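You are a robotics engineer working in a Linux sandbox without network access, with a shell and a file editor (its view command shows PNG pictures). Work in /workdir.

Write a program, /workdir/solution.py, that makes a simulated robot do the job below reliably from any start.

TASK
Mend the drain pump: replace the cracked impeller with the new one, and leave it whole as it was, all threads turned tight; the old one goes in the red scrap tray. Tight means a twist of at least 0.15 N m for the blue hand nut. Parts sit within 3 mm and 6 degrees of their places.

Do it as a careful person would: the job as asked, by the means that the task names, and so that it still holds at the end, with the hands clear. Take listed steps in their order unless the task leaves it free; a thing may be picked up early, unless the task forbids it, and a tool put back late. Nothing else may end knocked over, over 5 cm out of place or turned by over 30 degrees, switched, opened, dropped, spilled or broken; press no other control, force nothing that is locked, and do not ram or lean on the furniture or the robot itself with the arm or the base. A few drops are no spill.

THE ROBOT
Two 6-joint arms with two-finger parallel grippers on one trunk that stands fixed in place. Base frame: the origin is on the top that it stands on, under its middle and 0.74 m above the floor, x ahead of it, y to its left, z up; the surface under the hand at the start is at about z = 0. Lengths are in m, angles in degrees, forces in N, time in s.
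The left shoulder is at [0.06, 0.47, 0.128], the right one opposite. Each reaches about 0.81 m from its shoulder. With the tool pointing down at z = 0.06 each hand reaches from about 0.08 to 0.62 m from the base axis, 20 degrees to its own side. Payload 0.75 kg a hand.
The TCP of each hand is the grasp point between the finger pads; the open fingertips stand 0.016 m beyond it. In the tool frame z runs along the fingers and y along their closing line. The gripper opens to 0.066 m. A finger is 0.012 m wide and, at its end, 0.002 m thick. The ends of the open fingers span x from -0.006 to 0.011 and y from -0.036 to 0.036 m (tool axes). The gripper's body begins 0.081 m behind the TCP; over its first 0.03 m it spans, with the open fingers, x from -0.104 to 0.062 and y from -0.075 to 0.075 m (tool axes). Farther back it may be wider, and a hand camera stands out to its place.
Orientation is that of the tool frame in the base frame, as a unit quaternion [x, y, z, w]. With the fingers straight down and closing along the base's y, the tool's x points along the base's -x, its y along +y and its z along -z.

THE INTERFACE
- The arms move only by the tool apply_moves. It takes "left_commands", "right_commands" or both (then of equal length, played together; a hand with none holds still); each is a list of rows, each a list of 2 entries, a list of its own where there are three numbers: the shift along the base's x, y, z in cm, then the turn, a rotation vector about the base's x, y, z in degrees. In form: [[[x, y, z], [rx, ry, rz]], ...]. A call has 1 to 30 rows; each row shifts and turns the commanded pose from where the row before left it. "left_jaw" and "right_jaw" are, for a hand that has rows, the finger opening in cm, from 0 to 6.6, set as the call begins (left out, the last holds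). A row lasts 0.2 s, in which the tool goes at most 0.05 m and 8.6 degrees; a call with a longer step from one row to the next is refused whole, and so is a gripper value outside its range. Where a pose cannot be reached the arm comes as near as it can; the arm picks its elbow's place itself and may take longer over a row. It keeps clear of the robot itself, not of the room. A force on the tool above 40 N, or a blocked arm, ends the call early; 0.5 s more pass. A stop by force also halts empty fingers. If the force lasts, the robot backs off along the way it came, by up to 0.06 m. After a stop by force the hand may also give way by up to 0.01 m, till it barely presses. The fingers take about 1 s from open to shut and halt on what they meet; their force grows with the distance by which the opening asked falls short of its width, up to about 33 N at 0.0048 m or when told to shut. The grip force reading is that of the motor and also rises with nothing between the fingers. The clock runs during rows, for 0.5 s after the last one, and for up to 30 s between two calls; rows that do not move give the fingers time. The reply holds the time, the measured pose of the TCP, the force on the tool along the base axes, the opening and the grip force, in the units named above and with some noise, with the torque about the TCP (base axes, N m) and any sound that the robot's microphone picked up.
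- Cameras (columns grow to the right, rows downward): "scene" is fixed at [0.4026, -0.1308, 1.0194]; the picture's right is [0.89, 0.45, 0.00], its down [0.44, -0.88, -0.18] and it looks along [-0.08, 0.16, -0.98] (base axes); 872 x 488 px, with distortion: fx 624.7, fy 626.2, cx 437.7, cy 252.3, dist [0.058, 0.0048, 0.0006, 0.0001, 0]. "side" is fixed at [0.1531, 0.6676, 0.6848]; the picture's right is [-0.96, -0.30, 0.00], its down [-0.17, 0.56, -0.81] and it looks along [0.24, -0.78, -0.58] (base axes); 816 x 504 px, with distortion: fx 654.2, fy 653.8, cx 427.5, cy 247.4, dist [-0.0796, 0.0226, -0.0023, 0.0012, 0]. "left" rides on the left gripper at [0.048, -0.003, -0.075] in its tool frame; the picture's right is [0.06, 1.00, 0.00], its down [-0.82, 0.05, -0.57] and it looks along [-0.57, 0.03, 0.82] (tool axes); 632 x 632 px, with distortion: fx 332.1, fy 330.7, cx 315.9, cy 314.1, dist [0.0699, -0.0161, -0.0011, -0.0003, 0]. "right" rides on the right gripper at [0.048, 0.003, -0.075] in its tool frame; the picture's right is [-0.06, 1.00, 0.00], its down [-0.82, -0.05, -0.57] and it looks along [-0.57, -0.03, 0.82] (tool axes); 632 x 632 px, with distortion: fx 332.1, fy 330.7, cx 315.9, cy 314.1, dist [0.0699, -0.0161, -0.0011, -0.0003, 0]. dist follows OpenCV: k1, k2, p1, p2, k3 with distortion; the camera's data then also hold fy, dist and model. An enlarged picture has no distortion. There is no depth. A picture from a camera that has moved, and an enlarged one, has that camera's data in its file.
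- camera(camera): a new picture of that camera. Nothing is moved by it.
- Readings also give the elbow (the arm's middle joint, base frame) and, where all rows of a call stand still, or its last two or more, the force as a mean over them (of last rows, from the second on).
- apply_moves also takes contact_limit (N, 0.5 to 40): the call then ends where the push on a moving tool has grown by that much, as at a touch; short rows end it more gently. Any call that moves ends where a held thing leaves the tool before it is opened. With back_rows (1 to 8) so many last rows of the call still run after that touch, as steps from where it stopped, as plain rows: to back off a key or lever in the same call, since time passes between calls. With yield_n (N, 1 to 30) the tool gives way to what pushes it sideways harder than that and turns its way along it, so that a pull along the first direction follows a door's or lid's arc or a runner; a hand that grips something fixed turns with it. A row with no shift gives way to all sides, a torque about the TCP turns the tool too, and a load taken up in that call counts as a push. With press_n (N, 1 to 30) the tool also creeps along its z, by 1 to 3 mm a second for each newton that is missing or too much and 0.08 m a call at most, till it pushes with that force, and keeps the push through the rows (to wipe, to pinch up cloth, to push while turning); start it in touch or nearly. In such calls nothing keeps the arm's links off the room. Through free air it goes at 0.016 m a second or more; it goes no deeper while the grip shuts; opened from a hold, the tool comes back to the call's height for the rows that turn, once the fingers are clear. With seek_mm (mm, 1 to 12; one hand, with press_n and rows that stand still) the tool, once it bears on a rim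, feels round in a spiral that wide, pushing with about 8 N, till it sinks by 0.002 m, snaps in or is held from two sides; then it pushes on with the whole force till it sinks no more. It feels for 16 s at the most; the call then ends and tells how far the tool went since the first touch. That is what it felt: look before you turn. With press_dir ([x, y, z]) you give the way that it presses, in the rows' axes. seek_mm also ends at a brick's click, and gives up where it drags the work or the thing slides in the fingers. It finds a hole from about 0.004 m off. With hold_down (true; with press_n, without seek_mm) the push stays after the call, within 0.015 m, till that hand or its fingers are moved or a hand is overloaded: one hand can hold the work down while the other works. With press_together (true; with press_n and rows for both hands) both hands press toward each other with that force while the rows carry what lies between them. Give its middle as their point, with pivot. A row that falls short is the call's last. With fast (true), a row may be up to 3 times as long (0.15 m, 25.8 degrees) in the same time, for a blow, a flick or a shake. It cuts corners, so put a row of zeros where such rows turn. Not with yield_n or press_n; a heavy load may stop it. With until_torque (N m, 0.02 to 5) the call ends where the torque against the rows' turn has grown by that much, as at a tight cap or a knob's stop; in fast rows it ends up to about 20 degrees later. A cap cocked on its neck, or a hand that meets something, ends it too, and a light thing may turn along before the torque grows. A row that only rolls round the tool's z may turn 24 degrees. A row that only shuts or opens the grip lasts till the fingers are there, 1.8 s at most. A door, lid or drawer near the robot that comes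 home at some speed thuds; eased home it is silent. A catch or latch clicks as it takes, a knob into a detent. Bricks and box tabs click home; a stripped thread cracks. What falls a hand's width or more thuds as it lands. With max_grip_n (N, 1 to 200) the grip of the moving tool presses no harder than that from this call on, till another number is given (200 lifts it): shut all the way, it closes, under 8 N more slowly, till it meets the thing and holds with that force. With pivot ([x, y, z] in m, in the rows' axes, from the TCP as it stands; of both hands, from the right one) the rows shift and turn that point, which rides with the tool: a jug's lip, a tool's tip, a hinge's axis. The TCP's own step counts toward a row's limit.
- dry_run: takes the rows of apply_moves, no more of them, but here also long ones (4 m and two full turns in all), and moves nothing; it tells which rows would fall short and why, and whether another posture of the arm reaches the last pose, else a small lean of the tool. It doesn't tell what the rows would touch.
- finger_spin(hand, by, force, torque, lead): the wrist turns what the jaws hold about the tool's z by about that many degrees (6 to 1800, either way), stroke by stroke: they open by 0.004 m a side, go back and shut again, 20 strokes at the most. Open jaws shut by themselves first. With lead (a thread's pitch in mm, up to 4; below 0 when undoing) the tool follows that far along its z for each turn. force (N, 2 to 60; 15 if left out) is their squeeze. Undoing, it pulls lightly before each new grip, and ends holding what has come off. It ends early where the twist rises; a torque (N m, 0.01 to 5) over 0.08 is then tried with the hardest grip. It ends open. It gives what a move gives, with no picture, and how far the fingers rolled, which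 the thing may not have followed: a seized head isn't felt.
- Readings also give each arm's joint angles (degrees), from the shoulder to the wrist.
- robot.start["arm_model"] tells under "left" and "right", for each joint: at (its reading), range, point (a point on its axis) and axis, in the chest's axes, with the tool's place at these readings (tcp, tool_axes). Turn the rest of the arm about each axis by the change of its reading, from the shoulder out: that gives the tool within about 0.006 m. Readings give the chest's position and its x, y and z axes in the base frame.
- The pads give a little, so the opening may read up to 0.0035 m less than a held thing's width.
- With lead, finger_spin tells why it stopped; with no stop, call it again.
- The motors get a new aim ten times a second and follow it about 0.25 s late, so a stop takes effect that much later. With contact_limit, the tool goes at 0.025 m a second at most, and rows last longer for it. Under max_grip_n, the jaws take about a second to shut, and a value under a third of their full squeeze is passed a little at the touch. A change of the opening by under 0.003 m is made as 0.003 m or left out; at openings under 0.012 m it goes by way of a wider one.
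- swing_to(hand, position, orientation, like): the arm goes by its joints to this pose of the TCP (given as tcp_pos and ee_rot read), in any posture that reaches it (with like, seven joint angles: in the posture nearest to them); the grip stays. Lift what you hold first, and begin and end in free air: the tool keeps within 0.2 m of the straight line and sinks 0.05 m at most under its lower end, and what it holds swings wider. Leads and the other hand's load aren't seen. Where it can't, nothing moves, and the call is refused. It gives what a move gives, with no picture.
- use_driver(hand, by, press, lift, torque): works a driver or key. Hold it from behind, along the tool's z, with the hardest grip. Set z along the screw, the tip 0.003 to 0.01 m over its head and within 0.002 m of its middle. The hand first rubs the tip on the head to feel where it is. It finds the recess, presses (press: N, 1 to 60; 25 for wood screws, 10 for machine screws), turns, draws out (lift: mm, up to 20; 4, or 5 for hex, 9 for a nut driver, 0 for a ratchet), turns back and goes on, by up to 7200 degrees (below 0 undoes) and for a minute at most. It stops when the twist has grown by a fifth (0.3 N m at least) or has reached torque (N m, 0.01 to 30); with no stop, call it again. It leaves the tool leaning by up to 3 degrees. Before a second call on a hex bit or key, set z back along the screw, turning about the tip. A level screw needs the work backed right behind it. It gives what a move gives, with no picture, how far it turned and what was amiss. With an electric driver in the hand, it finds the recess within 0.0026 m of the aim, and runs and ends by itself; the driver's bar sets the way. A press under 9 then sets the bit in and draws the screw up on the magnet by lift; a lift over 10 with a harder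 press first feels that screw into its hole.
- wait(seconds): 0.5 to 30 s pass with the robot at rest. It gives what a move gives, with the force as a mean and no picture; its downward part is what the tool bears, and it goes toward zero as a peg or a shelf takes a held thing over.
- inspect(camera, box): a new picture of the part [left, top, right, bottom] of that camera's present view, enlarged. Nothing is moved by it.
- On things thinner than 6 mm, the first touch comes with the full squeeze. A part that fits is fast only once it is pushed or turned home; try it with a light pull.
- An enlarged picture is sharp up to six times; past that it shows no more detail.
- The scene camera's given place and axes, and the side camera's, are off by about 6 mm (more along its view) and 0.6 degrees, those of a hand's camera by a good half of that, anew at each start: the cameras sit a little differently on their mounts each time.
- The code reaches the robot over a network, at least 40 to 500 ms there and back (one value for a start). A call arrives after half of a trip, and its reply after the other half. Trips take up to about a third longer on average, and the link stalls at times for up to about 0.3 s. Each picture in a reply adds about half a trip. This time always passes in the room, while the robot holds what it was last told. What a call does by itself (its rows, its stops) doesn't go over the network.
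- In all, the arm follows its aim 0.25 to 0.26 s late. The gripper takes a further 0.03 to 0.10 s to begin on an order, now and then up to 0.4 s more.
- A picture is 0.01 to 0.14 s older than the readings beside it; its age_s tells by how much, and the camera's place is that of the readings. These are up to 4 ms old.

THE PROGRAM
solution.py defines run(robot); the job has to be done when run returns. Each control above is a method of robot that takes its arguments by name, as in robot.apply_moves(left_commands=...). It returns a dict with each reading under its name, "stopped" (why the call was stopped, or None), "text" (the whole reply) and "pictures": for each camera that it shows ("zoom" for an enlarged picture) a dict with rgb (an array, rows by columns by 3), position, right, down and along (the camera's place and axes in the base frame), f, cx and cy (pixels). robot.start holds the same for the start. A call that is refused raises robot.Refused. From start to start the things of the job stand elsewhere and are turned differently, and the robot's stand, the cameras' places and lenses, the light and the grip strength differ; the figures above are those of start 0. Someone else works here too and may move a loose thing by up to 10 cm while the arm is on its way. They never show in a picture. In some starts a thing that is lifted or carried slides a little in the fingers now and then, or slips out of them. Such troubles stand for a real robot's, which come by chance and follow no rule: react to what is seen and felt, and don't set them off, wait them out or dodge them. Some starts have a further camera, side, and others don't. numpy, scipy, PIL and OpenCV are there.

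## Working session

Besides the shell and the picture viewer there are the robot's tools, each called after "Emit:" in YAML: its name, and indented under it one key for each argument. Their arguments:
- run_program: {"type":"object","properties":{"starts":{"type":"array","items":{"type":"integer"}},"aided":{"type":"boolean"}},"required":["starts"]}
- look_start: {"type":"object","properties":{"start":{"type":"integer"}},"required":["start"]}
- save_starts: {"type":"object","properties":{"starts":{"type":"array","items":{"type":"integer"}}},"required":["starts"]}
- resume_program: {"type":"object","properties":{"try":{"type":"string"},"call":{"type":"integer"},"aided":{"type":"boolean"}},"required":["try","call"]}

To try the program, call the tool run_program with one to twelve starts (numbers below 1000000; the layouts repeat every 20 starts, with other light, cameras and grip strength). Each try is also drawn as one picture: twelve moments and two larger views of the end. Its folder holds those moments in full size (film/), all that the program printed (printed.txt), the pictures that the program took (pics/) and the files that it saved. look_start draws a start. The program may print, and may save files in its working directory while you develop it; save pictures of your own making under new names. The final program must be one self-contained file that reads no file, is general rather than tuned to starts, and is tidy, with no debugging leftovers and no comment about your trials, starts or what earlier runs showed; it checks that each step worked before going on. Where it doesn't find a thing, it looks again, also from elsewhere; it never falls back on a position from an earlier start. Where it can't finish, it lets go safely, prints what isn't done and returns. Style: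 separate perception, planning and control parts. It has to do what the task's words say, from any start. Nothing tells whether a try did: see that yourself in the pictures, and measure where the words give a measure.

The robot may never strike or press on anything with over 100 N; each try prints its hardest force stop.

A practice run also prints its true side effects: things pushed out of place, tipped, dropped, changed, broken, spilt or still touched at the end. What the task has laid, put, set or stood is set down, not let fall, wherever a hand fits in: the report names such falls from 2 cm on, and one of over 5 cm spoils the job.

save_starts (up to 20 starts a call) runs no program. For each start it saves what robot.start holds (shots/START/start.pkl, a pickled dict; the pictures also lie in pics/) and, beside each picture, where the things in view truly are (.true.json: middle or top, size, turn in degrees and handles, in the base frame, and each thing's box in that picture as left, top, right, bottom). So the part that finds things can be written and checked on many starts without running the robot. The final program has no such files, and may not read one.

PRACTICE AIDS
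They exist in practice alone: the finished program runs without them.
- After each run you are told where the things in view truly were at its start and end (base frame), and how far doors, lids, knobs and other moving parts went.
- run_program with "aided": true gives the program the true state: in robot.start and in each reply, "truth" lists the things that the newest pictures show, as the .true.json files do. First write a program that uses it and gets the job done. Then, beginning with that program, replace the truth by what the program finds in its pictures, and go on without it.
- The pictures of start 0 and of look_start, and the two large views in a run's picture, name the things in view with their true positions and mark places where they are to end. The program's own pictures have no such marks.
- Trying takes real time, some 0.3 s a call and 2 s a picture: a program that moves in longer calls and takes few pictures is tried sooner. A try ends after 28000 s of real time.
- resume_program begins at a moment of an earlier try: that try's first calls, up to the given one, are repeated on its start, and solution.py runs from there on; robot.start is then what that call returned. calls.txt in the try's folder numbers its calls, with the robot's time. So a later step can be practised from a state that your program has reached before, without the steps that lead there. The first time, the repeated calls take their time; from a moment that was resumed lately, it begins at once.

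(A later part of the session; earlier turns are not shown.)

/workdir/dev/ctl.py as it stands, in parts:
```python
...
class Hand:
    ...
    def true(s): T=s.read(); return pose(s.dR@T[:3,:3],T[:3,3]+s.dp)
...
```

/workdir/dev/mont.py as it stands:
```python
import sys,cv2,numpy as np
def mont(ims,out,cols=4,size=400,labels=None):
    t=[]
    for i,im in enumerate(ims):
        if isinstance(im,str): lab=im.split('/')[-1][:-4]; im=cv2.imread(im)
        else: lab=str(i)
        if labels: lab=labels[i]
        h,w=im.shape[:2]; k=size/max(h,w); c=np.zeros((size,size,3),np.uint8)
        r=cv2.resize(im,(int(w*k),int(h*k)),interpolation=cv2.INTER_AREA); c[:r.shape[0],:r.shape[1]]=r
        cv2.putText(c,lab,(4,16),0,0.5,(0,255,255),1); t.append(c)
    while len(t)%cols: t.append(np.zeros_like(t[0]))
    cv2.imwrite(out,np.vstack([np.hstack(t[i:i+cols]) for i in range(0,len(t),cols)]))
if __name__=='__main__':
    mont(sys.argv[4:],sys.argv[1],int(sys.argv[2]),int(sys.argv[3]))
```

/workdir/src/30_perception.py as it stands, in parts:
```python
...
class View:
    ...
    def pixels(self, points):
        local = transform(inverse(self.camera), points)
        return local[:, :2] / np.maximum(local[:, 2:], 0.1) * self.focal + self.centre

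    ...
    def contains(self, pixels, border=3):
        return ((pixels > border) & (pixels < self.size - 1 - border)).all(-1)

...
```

View /workdir/v/m.png

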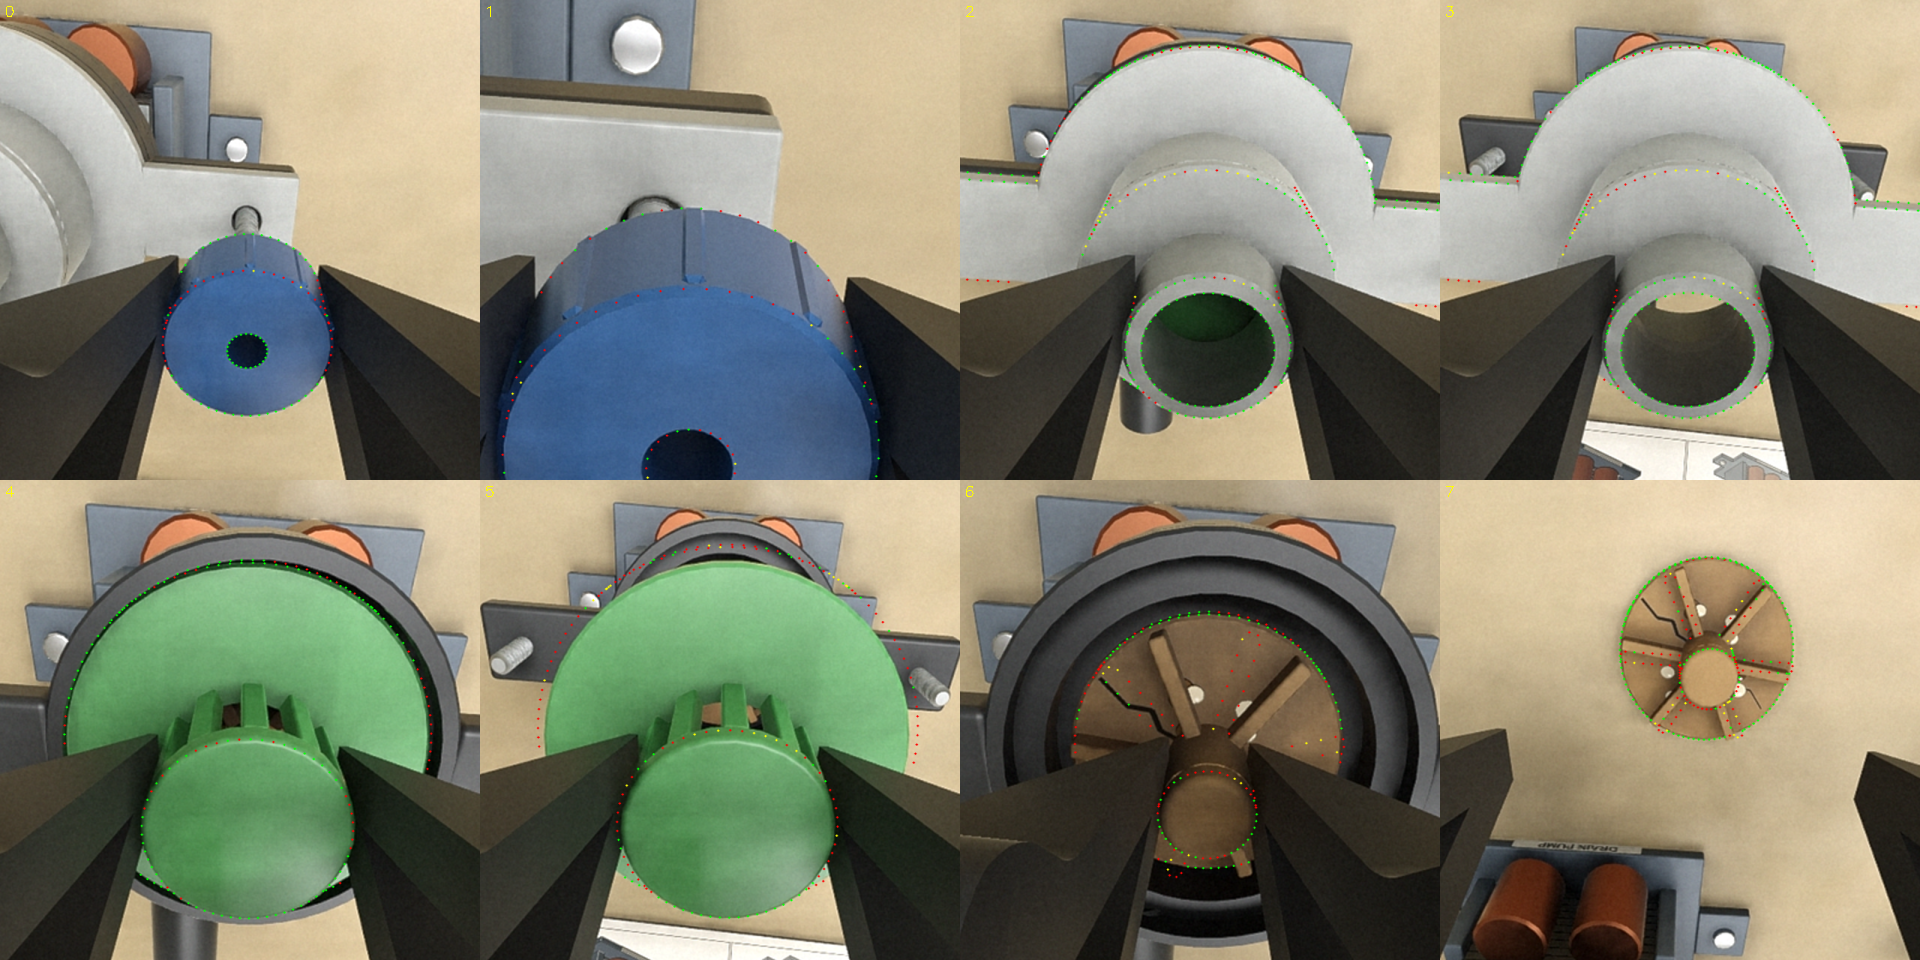

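```bash
cd /workdir; cat > dev/t11.py <<'E'
import sys; sys.path.insert(0,'/workdir/dev')
from lib import *; from lay import layout; from fit import undist
def col(v,p,r=1):
    u=v.pixels(np.array([p],float))[0]
    if not v.contains(u,5): return None
    x,y=np.round(u).astype(int); return np.median(v.rgb[y-r:y+r+1,x-r:x+r+1].reshape(-1,3),0)
ch=lambda c: np.r_[np.log((c[0]+4)/(c[1]+4)),np.log((c[2]+4)/(c[1]+4)),np.log(c.mean()+4)]
import json
for k in range(20):
    s=pickle.load(open(f'/workdir/shots/{k}/start.pkl','rb')); row=f'{k:2d} '
    for cam in ('scene','left'):
        p=s['pictures'][cam]; rgb=p['rgb'].astype(float); th=json.load(open(f'/workdir/shots/{k}/pics/000_{cam}.true.json'))['things']
        L=np.log(cv2.GaussianBlur(rgb,(0,0),1.5)+4); C=np.dstack([L[...,0]-L[...,1],L[...,2]-L[...,1],L.mean(2)])
        ok=(C[...,1]<C[...,0]-0.15)&(C[...,2]>3.8); t=np.median(C[ok],0); row+=f'| {cam} T{t} '
        for name,key in (('new impeller',lambda c:c[:,2]+2*c[:,1]),('blue hand nut',lambda c:c[:,1]-c[:,0]),('red scrap tray',lambda c:c[:,0])):
            b=[x['box'] for x in th if x['name']==name and 'box' in x]
            if b and min(b[0])>=0 and cam=='scene' or b and min(b[0])>=0 and name!='red scrap tray':
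                b=b[0]; c=C[b[1]:b[3],b[0]:b[2]].reshape(-1,3); c=c[c[:,2]>3.3]
                if len(c)>20: o=np.argsort(-key(c)); row+=f'{name[0]}{np.median(c[o[:len(o)//3]],0)-t} '
    print(row)
E
python3 dev/t11.py | tr -s ' '
```

```text
 0 | scene T[ 0.09 -0.17 4.78] n[-0.09 0.17 0.28] b[-0.3 0.44 -0.04] r[ 0.78 0.15 -0.73] | left T[ 0.08 -0.19 5.13] n[-0.08 0.18 0.19] b[-0.45 0.54 -0.24] 
 1 | scene T[ 0.11 -0.25 4.95] n[-0.09 0.17 0.33] b[-0.4 0.51 -0.43] r[ 0.05 -0.02 -0.7 ] | left T[ 0.12 -0.28 4.73] n[-0.09 0.2 0.39] b[-0.56 0.62 -0.4 ] 
 2 | scene T[ 0.07 -0.19 5.19] n[-0.07 0.16 0.29] b[-0.43 0.47 -0.37] r[ 0.88 0.11 -0.91] | left T[ 0.04 -0.2 5.13] b[-0.41 0.5 -0.22] 
 3 | scene T[ 0.05 -0.2 5.02] n[-0.07 0.18 0.32] b[-0.44 0.49 -0.14] r[ 0.9 0.11 -0.65] | left T[ 0.05 -0.2 5.22] b[-0.39 0.47 -0.1 ] 
 4 | scene T[-0.01 -0.21 4.66] n[-0.11 0.24 0.33] b[-0.53 0.62 -0.15] r[ 0.93 0.18 -0.42] | left T[ 0.09 -0.24 5.01] n[-0.1 0.17 -0.2 ] b[-0.54 0.59 -0.42] 
 5 | scene T[ 0.07 -0.2 5.07] n[-0.09 0.18 0.31] b[-0.44 0.5 -0.14] r[ 0.88 0.11 -0.7 ] | left T[ 0.09 -0.2 5.26] b[-0.45 0.51 -0.18] 
 6 | scene T[ 0.11 -0.22 4.99] n[-0.09 0.17 0.29] b[-0.41 0.49 -0.23] r[ 0.43 0.1 -0.81] | left T[ 0.09 -0.23 4.94] n[-0.09 0.18 0.29] b[-0.46 0.52 -0.19] 
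 7 | scene T[ 0.09 -0.23 4.93] n[-0.09 0.18 0.19] b[-0.41 0.52 -0.09] r[ 0.97 0.12 -0.81] | left T[ 0.09 -0.24 4.89] n[-0.08 0.17 0.17] b[-0.37 0.48 -0.07] 
 8 | scene T[ 0.05 -0.21 4.91] n[-0.09 0.19 0.5 ] b[-0.33 0.44 0.02] r[ 0.63 0.14 -0.47] | left T[ 0.07 -0.22 5.25] 
 9 | scene T[ 0.12 -0.26 4.55] n[-0.11 0.21 0.37] b[-0.34 0.5 0.01] r[ 0.89 0.16 -0.72] | left T[ 0.23 -0.3 4.7 ] n[-0.1 0.19 0.24] b[-0.54 0.62 -0.29] 
10 | scene T[ 0.1 -0.2 4.81] n[-0.09 0.15 0.32] b[-0.35 0.45 0. ] r[ 0.6 0.15 -0.39] | left T[ 0.08 -0.21 4.88] n[-0.09 0.19 0.27] b[-0.38 0.51 -0.08] 
11 | scene T[ 0.12 -0.28 4.84] n[-0.09 0.19 0.42] b[-0.46 0.55 -0.17] r[ 0.94 0.11 -0.74] | left T[ 0.08 -0.26 4.82] b[-0.46 0.55 -0.09] 
12 | scene T[ 0.11 -0.22 5. ] n[-0.09 0.18 0.41] b[-0.45 0.52 -0.15] r[ 0.86 0.12 -0.69] | left T[ 0.08 -0.24 4.84] b[-0.5 0.56 -0.16] 
13 | scene T[ 0.13 -0.19 5.13] n[-0.08 0.13 0.14] b[-0.42 0.47 -0.3 ] r[ 0.64 0.11 -0.45] | left T[ 0.1 -0.21 5.05] n[-0.5 0.54 -0.3 ] b[-0.43 0.51 -0.19] 
14 | scene T[ 0.1 -0.2 4.74] n[-0.09 0.16 0.39] b[-0.46 0.51 -0.14] r[ 0.69 0.13 -0.45] | left T[ 0.07 -0.2 4.82] 
15 | scene T[ 0.08 -0.22 4.78] n[-0.1 0.19 0.39] b[-0.35 0.51 -0.24] r[ 0.74 0.17 -0.66] | left T[ 0.1 -0.25 4.83] n[-0.09 0.21 0.27] b[-0.55 0.64 -0.39] 
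16 | scene T[ 0.03 -0.2 4.83] n[-0.09 0.18 0.12] b[-0.52 0.58 -0.38] r[ 1.03 0.12 -0.87] | left T[ 0.07 -0.23 4.8 ] n[-0.1 0.21 0.24] b[-0.51 0.6 -0.21] 
17 | scene T[ 0.14 -0.19 5.08] n[-0.08 0.14 0.22] b[-0.4 0.46 -0.16] r[ 0.76 0.1 -0.56] | left T[ 0.12 -0.22 5.14] n[-0.09 0.17 0.27] b[-0.3 0.44 -0.03] 
18 | scene T[ 0.09 -0.24 4.9 ] n[-0.09 0.18 0.28] b[-0.42 0.53 -0.18] r[ 0.88 0.14 -0.6 ] | left T[ 0.1 -0.21 5.04] n[-0.08 0.16 0.18] b[-0.46 0.53 -0.25] 
19 | scene T[ 0.1 -0.22 5.04] n[-0.09 0.18 0.33] b[-0.5 0.52 -0.17] r[ 0.94 0.12 -0.82] | left T[ 0.09 -0.2 5.12] n[-0.09 0.19 0.28] b[-0.43 0.5 -0.15] 
```

```bash
cd /workdir; ls; ls src dev runs; cat src/10_geometry.py src/20_shapes.py
```

```text
dev
pics
runs
shots
solution.py
src
start0
v
dev:
Ts.pkl
__pycache__
ctl.py
fit.py
kin.py
lay.py
lib.py
models.py
mont.py
plot.py
t1.py
t10.py
t11.py
t2.py
t3.py
t4.py
t5.py
t6.py
t7.py
t8.py
t9.py

runs:
002_start0
003_start0
004_start0
005_start0
005_start5
006_start5
007_start5
008_start5
009_start5
010_start5
011_start5
012_start5
013_start5
013_start6

src:
10_geometry.py
20_shapes.py
30_perception.py
"""Mend the drain pump.

The two hand nuts, the cover and the sieve are taken off and set down, the cracked impeller goes
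into the scrap tray, the new one goes on the shaft, and the pump is closed again.

Lengths are in millimetres and angles in degrees. A pose is a 4 x 4 matrix, in the robot's base
frame unless its name says otherwise.
"""
from dataclasses import dataclass
from itertools import product

import cv2
import numpy as np
from scipy.spatial import ConvexHull
from scipy.spatial.transform import Rotation


# ======================================================================================
# Geometry
# ======================================================================================

DOWN = np.diag([-1.0, 1.0, -1.0, 1.0])  # the tool with its fingers pointing down


def shift(x=0.0, y=0.0, z=0.0):
    pose = np.eye(4)
    pose[:3, 3] = x, y, z
    return pose


def turn(x=0.0, y=0.0, z=0.0):
    pose = np.eye(4)
    pose[:3, :3] = Rotation.from_rotvec([x, y, z], degrees=True).as_matrix()
    return pose


def turn_of(pose):
    """The rotation vector of a pose."""
    return Rotation.from_matrix(pose[:3, :3]).as_rotvec(degrees=True)


def from_axes(axes, position):
    pose = shift(*position)
    left, _, right = np.linalg.svd(np.transpose(axes))
    pose[:3, :3] = left @ right
    return pose


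def inverse(pose):
    return np.linalg.inv(pose)


def transform(pose, points):
    return points @ pose[:3, :3].T + pose[:3, 3]


def placed(pose, position):
    """The same orientation at another position."""
    return shift(*(position - pose[:3, 3])) @ pose


def stepped(pose, move, rotation):
    """A pose turned about its own origin and shifted, both along the base's axes."""
    return placed(turn(*rotation) @ pose, pose[:3, 3] + move)


def step_between(start, end):
    return end[:3, 3] - start[:3, 3], turn_of(end @ inverse(start))


def heading(pose):
    """How far a pose is turned about the vertical, leaving its tilt aside."""
    return np.degrees(np.arctan2(pose[1, 0] - pose[0, 1], pose[0, 0] + pose[1, 1]))


def tilt(pose):
    return np.degrees(np.arccos(np.clip(pose[2, 2], -1, 1)))


def levelled(pose):
    return shift(*pose[:3, 3]) @ turn(z=heading(pose))


def wrap(angle, period=360):
    return (angle + period / 2) % period - period / 2


def apart(first, second):
    """The horizontal distance between two poses."""
    return np.linalg.norm(first[:2, 3] - second[:2, 3])


def unit(vectors):
    return vectors / (np.linalg.norm(vectors, axis=-1, keepdims=True) + 1e-12)
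# ======================================================================================
# Shapes of the pump, its parts and the gripper
# ======================================================================================

NO_EDGES = np.zeros((0, 6))  # an edge sample is a point followed by the edge's direction there


def ring(radius, z, x=0.0, y=0.0):
    angles = np.linspace(0, 2 * np.pi, int(16 + 3 * radius), endpoint=False)
    cos, sin, zero = np.cos(angles), np.sin(angles), 0 * angles
    return np.c_[x + radius * cos, y + radius * sin, z + zero, -sin, cos, zero]


def line(start, end, spacing=2.5):
    start, run = np.array(start, float), np.subtract(end, start)
    count = max(2, int(np.linalg.norm(run) / spacing))
    shares = (np.arange(count)[:, None] + 0.5) / count
    return np.c_[start + shares * run, np.tile(unit(run), (count, 1))]


def moved_edges(pose, edges):
    return np.c_[transform(pose, edges[:, :3]), edges[:, 3:] @ pose[:3, :3].T]


class Cylinder:
    """An upright cylinder or tube; `shows` names those of its edges that show in pictures."""

    def __init__(self, radius, bottom, top, x=0.0, y=0.0, bore=0.0, shows="top bottom side"):
        self.radius, self.bottom, self.top, self.bore = radius, bottom, top, bore
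        self.middle, self.shows = np.array([x, y], float), shows.split()
        rings = {"top": ring(radius, top, x, y), "bottom": ring(radius, bottom, x, y),
                 "bore": ring(bore, top, x, y), "side": NO_EDGES}
        self.edges = np.vstack([NO_EDGES] + [rings[name] for name in self.shows])
        self.corners = np.vstack([rings["top"], rings["bottom"]])[::3, :3]

    def silhouette(self, eye):
        offset = eye[:2] - self.middle
        distance = np.linalg.norm(offset)
        if "side" not in self.shows or distance < 1.1 * self.radius:
            return NO_EDGES
        angles = np.arctan2(offset[1], offset[0]) + np.array([-1, 1]) * np.arccos(self.radius / distance)
        feet = self.middle + self.radius * np.c_[np.cos(angles), np.sin(angles)]
        return np.vstack([line((*foot, self.bottom), (*foot, self.top)) for foot in feet])

    def covers(self, points):
        radius = np.linalg.norm(points[:, :2] - self.middle, axis=1)
        in_wall = (radius < self.radius - 0.3) & ((radius > self.bore + 0.3) | (self.bore == 0))
        return in_wall & (points[:, 2] > self.bottom - 0.1) & (points[:, 2] < self.top + 0.1)

    def hides(self, eye, points, growth):
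        rays, offset = points - eye + 1e-9, eye[:2] - self.middle
        square, mixed = (rays[:, :2] ** 2).sum(1), rays[:, :2] @ offset

        def crossings(radius):
            root = np.sqrt(np.maximum(mixed ** 2 - square * (offset @ offset - radius ** 2), 0))
            return (-mixed - root) / square, (-mixed + root) / square

        levels = (np.array([[self.bottom - growth], [self.top + growth]]) - eye[2]) / rays[:, 2]
        enter, leave = crossings(self.radius + growth)
        enter, leave = np.maximum(enter, levels.min(0)).clip(0), np.minimum(leave, levels.max(0)).clip(None, 1)
        if not self.bore:
            return enter < leave
        into_bore, out_of_bore = crossings(self.bore - growth)
        return (enter < leave) & ((into_bore > enter) | (out_of_bore < leave))


class Hull:
    """A convex solid, given by its corners."""

    def __init__(self, corners, edges=NO_EDGES):
        self.corners, self.edges = np.array(corners, float), edges
        self.faces = np.unique(ConvexHull(self.corners).equations.round(6), axis=0)

    def silhouette(self, eye):
        return NO_EDGES

    def covers(self, points):
        slack = np.where(np.abs(self.faces[:, 2]) > 0.9, 0.1, -0.3)
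        return (points @ self.faces[:, :3].T + self.faces[:, 3] < slack).all(1)

    def hides(self, eye, points, growth):
        rates = (points - eye) @ self.faces[:, :3].T + 1e-9
        shares = (growth - self.faces[:, :3] @ eye - self.faces[:, 3]) / rates
        return np.where(rates < 0, shares, 0).max(1) < np.where(rates > 0, shares, 1).min(1).clip(None, 1)


def box(xs, ys, zs, shows="top bottom", angle=0.0):
    corners = [(xs[0], ys[0]), (xs[1], ys[0]), (xs[1], ys[1]), (xs[0], ys[1])]
    levels = [{"bottom": zs[0], "top": zs[1]}[name] for name in shows.split()]
    edges = [line((*corners[k - 1], z), (*corners[k], z)) for k in range(4) for z in levels]
    pose = turn(z=angle)
    return Hull(transform(pose, np.array(list(product(xs, ys, zs)), float)),
                moved_edges(pose, np.vstack([NO_EDGES] + edges)))


class Shape:
    """A rigid body made of solids, with further edges (`marks`) on its surface."""

    def __init__(self, *solids, marks=NO_EDGES):
        self.solids = solids
        edges = np.vstack([NO_EDGES] + [solid.edges for solid in solids])
        for solid in solids:
            edges = edges[~solid.covers(edges[:, :3])]
        self.edges = np.vstack([edges, marks])
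        self.corners = np.vstack([marks[:, :3]] + [solid.corners for solid in solids])

    def outline(self, eye):
        return np.vstack([self.edges] + [solid.silhouette(eye) for solid in self.solids])

    def hides(self, eye, points, growth):
        hidden = np.zeros(len(points), bool)
        for solid in self.solids:
            hidden |= solid.hides(eye, points, growth)
        return hidden


# The pump's frame lies on the table under the shaft, with the studs along y and the outlet along x.
# A part's frame lies in the middle of its underside.
STUD_Y = 66.0
SIDES = (1, -1)
PUMP = Shape(
    Cylinder(40, 88, 94, bore=36.5, shows="top bore side"),
    Cylinder(40, 72, 88, bore=31, shows="bottom bore side"),
    Cylinder(39, 72, 78, shows=""),
    Cylinder(3, 78, 97.1, shows="side"),
    Cylinder(1.85, 97.1, 98.3, shows="top"),
    box((-40, 40), (-50, 50), (0, 5.5)),
    box((-11.6, 11.6), (-72.2, 72.2), (0, 5)),
    box((-21, 24), (-41, 41), (5, 52), shows=""),
    box((39, 72), (-23, -6), (72, 90), shows=""),
    *[solid for side in SIDES for solid in (
        box((-12, 12), (38.5 * side, 79 * side), (86.1, 92.7)),
        Cylinder(3, 92.7, 117.1, y=STUD_Y * side, shows="side"),
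        Cylinder(1.95, 117.1, 118.3, y=STUD_Y * side, shows="top"),
        Cylinder(4.5, 5, 8.8, y=62 * side, shows="top"),
        Cylinder(11.5, 5, 46, x=-28, y=16 * side, shows="top"))])
COVER = Shape(
    Cylinder(40, 0, 6),
    box((-12, 12), (-79, 79), (0, 6)),
    Cylinder(24.3, 6, 36.3, shows="top side"),
    Cylinder(13.35, 36.3, 54, bore=10.8, shows="top bore side"),
    marks=np.vstack([ring(3.7, 6, y=STUD_Y * side) for side in SIDES]))
SIEVE = Shape(
    Cylinder(35.4, 0, 4.3),
    Cylinder(16, 4.3, 26, shows=""),
    Cylinder(16.5, 26, 29.7, shows="top"))
IMPELLER = Shape(
    Cylinder(26.4, 0, 3),
    Cylinder(8, 3, 26.7, shows="top side"),
    *[box((7, 25.5), (-1.5, 1.5), (3, 9), shows="top", angle=angle) for angle in range(30, 360, 60)])
NUT = Shape(
    Cylinder(7.5, 0, 10, shows="bottom side"),
    Cylinder(13.5, 10, 25.6, shows="top bottom side"),
    marks=ring(3.2, 26))
TRAY = Shape(box((-70, 70), (-60, 60), (0, 35), shows="top"))
TRAY_FLOOR = 3.0
FULL_OPENING = 66.0


def fingers(opening):
    """Both fingers in the tool's frame, as what hides a part of the hand camera's view."""
    blade = [(8.7, 0, 15.6), (8.7, 2, 15.6), (-1.1, 0, 15.6), (-1.1, 2, 15.6),
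             (20, 5.5, -40), (20, 26, -40), (-28, 7.5, -58), (-28, 30, -58), (20, 7.5, -58)]
    root = [(x, y, z) for x, z in ((20, -40), (27, -46), (30, -54), (27, -64), (-20, -64), (-20, -50))
            for y in (7, 40)]
    return Shape(*[Hull([(x, side * (opening / 2 + y), z) for x, y, z in corners])
                   for side in SIDES for corners in (blade, root)])


def finger_edges(opening):
    """Those edges of the fingers that stand out against the table."""
    edges = [((8.7, -0.06, 15.6), (-1.1, -0.06, 15.6)), ((-1.1, -0.06, 15.6), (-16.3, 4.17, -25.7)),
             ((8.7, 1.92, 15.6), (15.9, 17.85, -20.7))]
    return Shape(marks=np.vstack([
        line(*[(x, side * (opening / 2 + y), z) for x, y, z in ends], spacing=1)[1:-1]
        for side in SIDES for ends in edges]))


def gripper_points(opening):
    """Points on the underside of the gripper, in the tool's frame, for keeping it clear of things."""
    finger_rings = [(-8, 11, 11, -4), (-17, 17, 19, -22), (-28, 30, 40, -46)]
    on_fingers = [(x, side * (opening / 2 + y), z) for back, front, width, z in finger_rings
                  for side, x, y in product(SIDES, np.linspace(back, front, 5), np.linspace(0, width, 4))]
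    on_camera = product((35, 50, 65), (-15, 0, 15), (-60,))
    on_body = product(np.linspace(-104, 62, 13), np.linspace(-75, 75, 12), (-81,))
    return np.array([*on_fingers, *on_camera, *on_body], float)
```

```bash
cd /workdir; cat src/30_perception.py dev/lib.py dev/t10.py
```

```text
# ======================================================================================
# Perception: fitting shapes to the edges in a picture
# ======================================================================================

class View:
    """An undistorted picture, with the pose of the camera that took it."""

    def __init__(self, picture):
        self.rgb = np.asarray(picture["rgb"], np.float32)
        self.size = np.array(self.rgb.shape[1::-1])
        self.focal = np.array([picture["f"], picture.get("fy", picture["f"])], float)
        self.centre = np.array([picture["cx"], picture["cy"]]) - 0.5
        self.camera = from_axes([picture["right"], picture["down"], picture["along"]],
                                1000 * np.array(picture["position"]))
        self.tones = cv2.GaussianBlur(24 * np.sqrt(self.rgb + 8), (0, 0), 0.8)

    def pixels(self, points):
        local = transform(inverse(self.camera), points)
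        return local[:, :2] / np.maximum(local[:, 2:], 0.1) * self.focal + self.centre

    def project(self, edges):
        """Where edge samples lie in the picture, and the normals across them."""
        pixels = self.pixels(edges[:, :3])
        along = unit(self.pixels(edges[:, :3] + 0.1 * edges[:, 3:]) - pixels)
        return pixels, np.c_[-along[:, 1], along[:, 0]]

    def contains(self, pixels, border=3):
        return ((pixels > border) & (pixels < self.size - 1 - border)).all(-1)

    def nearest_edges(self, pixels, normals, reach):
        """For each pixel the offset along its normal to the likeliest edge, and that edge's weight."""
        offsets = np.arange(-reach - 2, reach + 2.1, 0.5)
        profiles = 0
        for aside in (-1.5, 0, 1.5):
            middles = pixels + aside * np.c_[normals[:, 1], -normals[:, 0]]
            spots = (middles[:, None] + offsets[:, None] * normals[:, None]).astype(np.float32)
            profiles += cv2.remap(self.tones, spots, None, cv2.INTER_CUBIC, borderMode=cv2.BORDER_REPLICATE) / 3
        slopes = np.linalg.norm(profiles[:, 2:] - profiles[:, :-2], axis=2)
        before, here, after, offsets = slopes[:, :-2], slopes[:, 1:-1], slopes[:, 2:], offsets[2:-2]
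        peaks = (here > before) & (here >= after) & (here > 3)
        scores = peaks * np.sqrt(np.minimum(here, 40)) * np.exp(-0.5 * (offsets / (0.6 * reach)) ** 2)
        best = np.arange(len(pixels)), scores.argmax(1)
        refinement = 0.25 * (before - after)[best] / np.minimum((before - 2 * here + after)[best], -1e-6)
        found = scores[best] > 0
        return found * (offsets[best[1]] + refinement), found * np.minimum(here[best] / 15, 1)

    def edge_directions(self):
        """At half size: the doubled angle of each pixel's gradient, as a vector that fades where it is faint."""
        small = cv2.resize(self.tones, None, fx=0.5, fy=0.5, interpolation=cv2.INTER_AREA)
        small = cv2.GaussianBlur(small, (0, 0), 1.2)
        across, down = cv2.Sobel(small, -1, 1, 0) / 8, cv2.Sobel(small, -1, 0, 1) / 8
        xx, xy, yy = (across * across).sum(2), (across * down).sum(2), (down * down).sum(2)
        return np.stack([xx - yy, 2 * xy]) / (xx + yy + 30)


@dataclass
class Match:
    """A fitted pose, with the share of the shape's visible edge samples that lie on edges of the picture."""
    pose: np.ndarray
    quality: float
    samples: int


def visible_edges(view, bodies, pose, blockers):
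    """The edge samples of `bodies` (shapes and their poses within `pose`) that nothing hides."""
    eye = view.camera[:3, 3]
    edges = np.vstack([moved_edges(place, shape.outline(transform(inverse(pose @ place), eye)))
                       for shape, place in bodies])
    points = transform(pose, edges[:, :3])
    seen = (points - eye) @ view.camera[:3, 2] > 20
    screens = [(shape, pose @ place, -0.1) for shape, place in bodies] + [(*body, 0.6) for body in blockers]
    for shape, place, growth in screens:
        into_shape = inverse(place)
        seen[seen] = ~shape.hides(transform(into_shape, eye), transform(into_shape, points[seen]), growth)
    return edges[seen]


def fit(view, bodies, guess, spread, blockers=(), reaches=(12, 8, 5, 3, 2, 2)):
    """Slides the bodies' edges onto those in the picture.

    `spread` tells how far the guess may be off: three shifts and three turns, along the base's axes.
    """
    pose, stiffness = guess, np.diag(1 / np.square(spread, dtype=float))
    for reach in reaches:
        edges = visible_edges(view, bodies, pose, blockers)
        edges = edges[view.contains(view.pixels(transform(pose, edges[:, :3])))]
        if len(edges) < 20:
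            return Match(guess, 0.0, 0)
        pixels, normals = view.project(moved_edges(pose, edges))
        offsets, weights = view.nearest_edges(pixels, normals, reach)
        targets = pixels + offsets[:, None] * normals
        for _ in range(4):
            points = transform(pose, edges[:, :3])
            pixels, depths = view.pixels(points), transform(inverse(view.camera), points)[:, 2:]
            misses = ((targets - pixels) * normals).sum(1)
            by_shift = np.c_[normals * view.focal, ((view.centre - pixels) * normals).sum(1)] / depths
            by_shift = by_shift @ view.camera[:3, :3].T
            slopes = np.c_[by_shift, np.radians(np.cross(points - pose[:3, 3], by_shift))]
            trust = weights / (1 + (misses / (0.2 * reach)) ** 2) ** 2
            step = np.linalg.solve(slopes.T @ (trust[:, None] * slopes) + stiffness,
                                   slopes.T @ (trust * misses) - stiffness @ np.hstack(step_between(guess, pose)))
            pose = stepped(pose, step[:3], step[3:])
    return Match(pose, float(np.mean(weights * (np.abs(misses) < 1.2))), len(edges))


def search(view, bodies, guesses, spread, blockers=(), reach=30, keep=3):
    """Fits from guesses that may lie up to `reach` pixels aside, and returns the best match."""
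    span = reach // 2
    directions = np.pad(view.edge_directions(), ((0, 0), (span, span), (span, span)))
    windows = np.lib.stride_tricks.sliding_window_view(directions, (2 * span + 1, 2 * span + 1), (1, 2))
    starts = []
    for guess in guesses:
        edges = moved_edges(guess, visible_edges(view, bodies, guess, blockers))
        edges = edges[view.contains(view.pixels(edges[:, :3]))]
        edges = edges[::1 + len(edges) // 300]
        if len(edges) < 20:
            continue
        pixels, normals = view.project(edges)
        columns, rows = np.round(pixels / 2).astype(int).T
        doubled = np.array([normals[:, 0] ** 2 - normals[:, 1] ** 2, 2 * normals.prod(1)], np.float32)
        scores = np.einsum("an,anij->ij", doubled, windows[:, rows, columns]) / len(edges)
        aside = 2 * (np.array(np.unravel_index(scores.argmax(), scores.shape))[::-1] - span)
        depth = transform(inverse(view.camera), edges[:, :3])[:, 2].mean()
        starts.append((scores.max(), shift(*view.camera[:3, :2] @ (aside / view.focal * depth)) @ guess))
    starts.sort(key=lambda start: -start[0])
    matches = [fit(view, bodies, start, spread, blockers) for _, start in starts[:keep]]
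    return max(matches, key=lambda match: match.quality, default=Match(guesses[0], 0.0, 0))


def alone(shape):
    return [(shape, np.eye(4))]
"""dev helpers: loads the program's parts into this namespace"""
import glob,pickle,sys,os
for _f in sorted(glob.glob('/workdir/src/*.py')): exec(compile(open(_f).read(),_f,'exec'))
np.set_printoptions(linewidth=200,suppress=True,precision=2)
from mont import mont
def sh(T): return f'{np.round(T[:3,3],1)} r{np.round(turn_of(T),1)}'
def overlay(view,bodies,pose,blockers=(),im=None,k=2):
    if im is None: im=cv2.resize(view.rgb[...,::-1].astype(np.uint8),None,fx=k,fy=k,interpolation=cv2.INTER_CUBIC)
    e=moved_edges(pose,visible_edges(view,bodies,pose,blockers)); e=e[view.contains(view.pixels(e[:,:3]))]
    if len(e)==0: return im
    u,n=view.project(e); off,w=view.nearest_edges(u,n,2)
    for p,o,ww in zip(u,off,w):
        cv2.circle(im,tuple(np.round(((p+.5)*k-.5)*16).astype(int)),int(11*k),(0,255,0) if ww>0.5 and abs(o)<0.8 else (0,255,255) if ww>0 and abs(o)<0.8 else (0,0,255),-1,cv2.LINE_AA,4)
    return im
def mm(T): T=T.copy(); T[:3,3]*=1e3; return T
def dims(items,model,p,free,reaches=(6,4,3,2,2)):
    """items: (view,pose,spread,blockers); coordinate-free joint fit of dimensions and poses"""
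    p=dict(p); poses=[i[1] for i in items]; nf=len(free)
    for reach in reaches:
      for it in range(2):
        B=model(p); Bk=[model({**p,k:p[k]+0.05}) for k in free]; N=nf+6*len(items); H=np.zeros((N,N)); g=np.zeros(N); R=[]
        for i,(v,T0,sp,bl) in enumerate(items):
            T=poses[i]; e=moved_edges(T,visible_edges(v,B,T,bl)); e=e[v.contains(v.pixels(e[:,:3]))]; u,n=v.project(e); r,w=v.nearest_edges(u,n,reach); R.append(r[w>.5])
            d=transform(inverse(v.camera),e[:,:3])[:,2:]; G=np.c_[n*v.focal,((v.centre-u)*n).sum(1)]/d@v.camera[:3,:3].T
            Jm=np.zeros((len(r),N)); Jm[:,nf+6*i:nf+6*i+6]=np.c_[G,np.radians(np.cross(e[:,:3]-T[:3,3],G))]
            from scipy.spatial import cKDTree
            for k in range(nf):
                f=moved_edges(T,visible_edges(v,Bk[k],T,bl)); dd,j=cKDTree(f*[1,1,1,5,5,5]).query(e*[1,1,1,5,5,5]); dv=f[j,:3]-e[:,:3]
                Jm[:,k]=np.where(dd<0.3,(dv*G).sum(1)/0.05,0)
            W=w/(1+(r/(0.25*reach))**2)**2; H+=Jm.T@(W[:,None]*Jm); g+=Jm.T@(W*r)
            s=slice(nf+6*i,nf+6*i+6); K=np.diag(1/np.square(sp,dtype=float)); H[s,s]+=K; g[s]-=K@np.hstack(step_between(T0,T))
        H[:nf,:nf]+=np.eye(nf); x=np.linalg.solve(H,g)
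        for k in range(nf): p[free[k]]+=x[k]
        poses=[stepped(T,x[nf+6*i:nf+6*i+3],x[nf+6*i+3:nf+6*i+6]) for i,T in enumerate(poses)]
    sd=np.sqrt(np.diag(np.linalg.inv(H))); print('med',np.median(np.abs(np.hstack(R))).round(2),' '.join(f'{k}={p[k]:.2f}({s:.2f})' for k,s in zip(free,sd)))
    return p,poses
import sys; sys.path.insert(0,'/workdir/dev')
from lib import *; import time
L=[]
for r in ('009_start5','010_start5','011_start5','012_start5'): L+=pickle.load(open(f'/workdir/runs/{r}/log.pkl','rb'))['log']
def item(l):
    v=View(l['pic']); v.camera=mm(l['cam']); tool=v.camera@inverse(mm(l['eye'])); return v,tool,[(fingers(l['r']['left_gripper_width']*1e3),tool)]
out=[]; I={}
for l in L:
    v,tool,bl=item(l); tag=l['tag']
    S={'nut held':(NUT,23),'sieve held':(SIEVE,25),'old held':(IMPELLER,26),'cover held':(COVER,52),'nut parked':(NUT,(198,253)),'old parked':(IMPELLER,(166,144)),'sieve parked':(SIEVE,(274,339)),'cover parked':(COVER,(404,314))}.get(tag)
    if not S: continue
    held='held' in tag; g=tool@DOWN@shift(z=-S[1]) if held else shift(*S[1]); sp=(3,3,3,2,2,10) if held else (10,10,4,.5,.5,10)
    t=time.time(); m=search(v,alone(S[0]),[g@turn(z=a) for a in ((0,15,30,45) if S[0] is IMPELLER else (0,))],sp,bl)
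    print(tag,round(m.quality,2),m.samples,sh(DOWN@inverse(tool)@m.pose if held else m.pose),round(time.time()-t,2)); I.setdefault(tag.split()[0],[]).append((v,m.pose,sp,bl))
    if len(I[tag.split()[0]])in(1,3): out.append(overlay(v,alone(S[0]),m.pose,bl)[100:900,230:1030])
mont(out,'/workdir/v/m.png',4,480)
nut=lambda p: alone(Shape(Cylinder(7.5,0,10,shows='bottom side'),Cylinder(p['r'],p['z0'],p['z1'],shows='top bottom side'),marks=ring(p['h'],26)))
dims(I['nut'],nut,dict(r=13.5,z0=10,z1=25.6,h=3.2),['z0','z1','h'])
imp=lambda p: alone(Shape(Cylinder(26.4,0,p['t']),Cylinder(p['r'],3,p['z'],shows='top side'),*[box((7,p['vr']),(-p['w'],p['w']),(3,p['vz']),shows='top',angle=a) for a in range(30,360,60)]))
dims(I['old'],imp,dict(t=3,r=8,z=26.7,vr=25.5,w=1.5,vz=9),['t','r','z','vr','w','vz'])
cov=lambda p: alone(Shape(Cylinder(40,0,6),box((-12,12),(-79,79),(0,6)),Cylinder(24.3,6,p['dz'],shows='top side'),Cylinder(p['tr'],36.3,p['tz'],bore=p['b'],shows='top bore side'),marks=np.vstack([ring(p['h'],6,y=66*s) for s in SIDES])))
dims(I['cover'],cov,dict(dz=36.3,tr=13.35,tz=54,b=10.8,h=3.7),['dz','tr','tz','b','h'])
sv=lambda p: alone(Shape(Cylinder(35.4,0,p['t']),Cylinder(16,4.3,26,shows=''),Cylinder(p['r'],26,p['z'],shows='top')))
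dims(I['sieve'],sv,dict(t=4.3,r=16.5,z=29.7),['t','r','z'])
```

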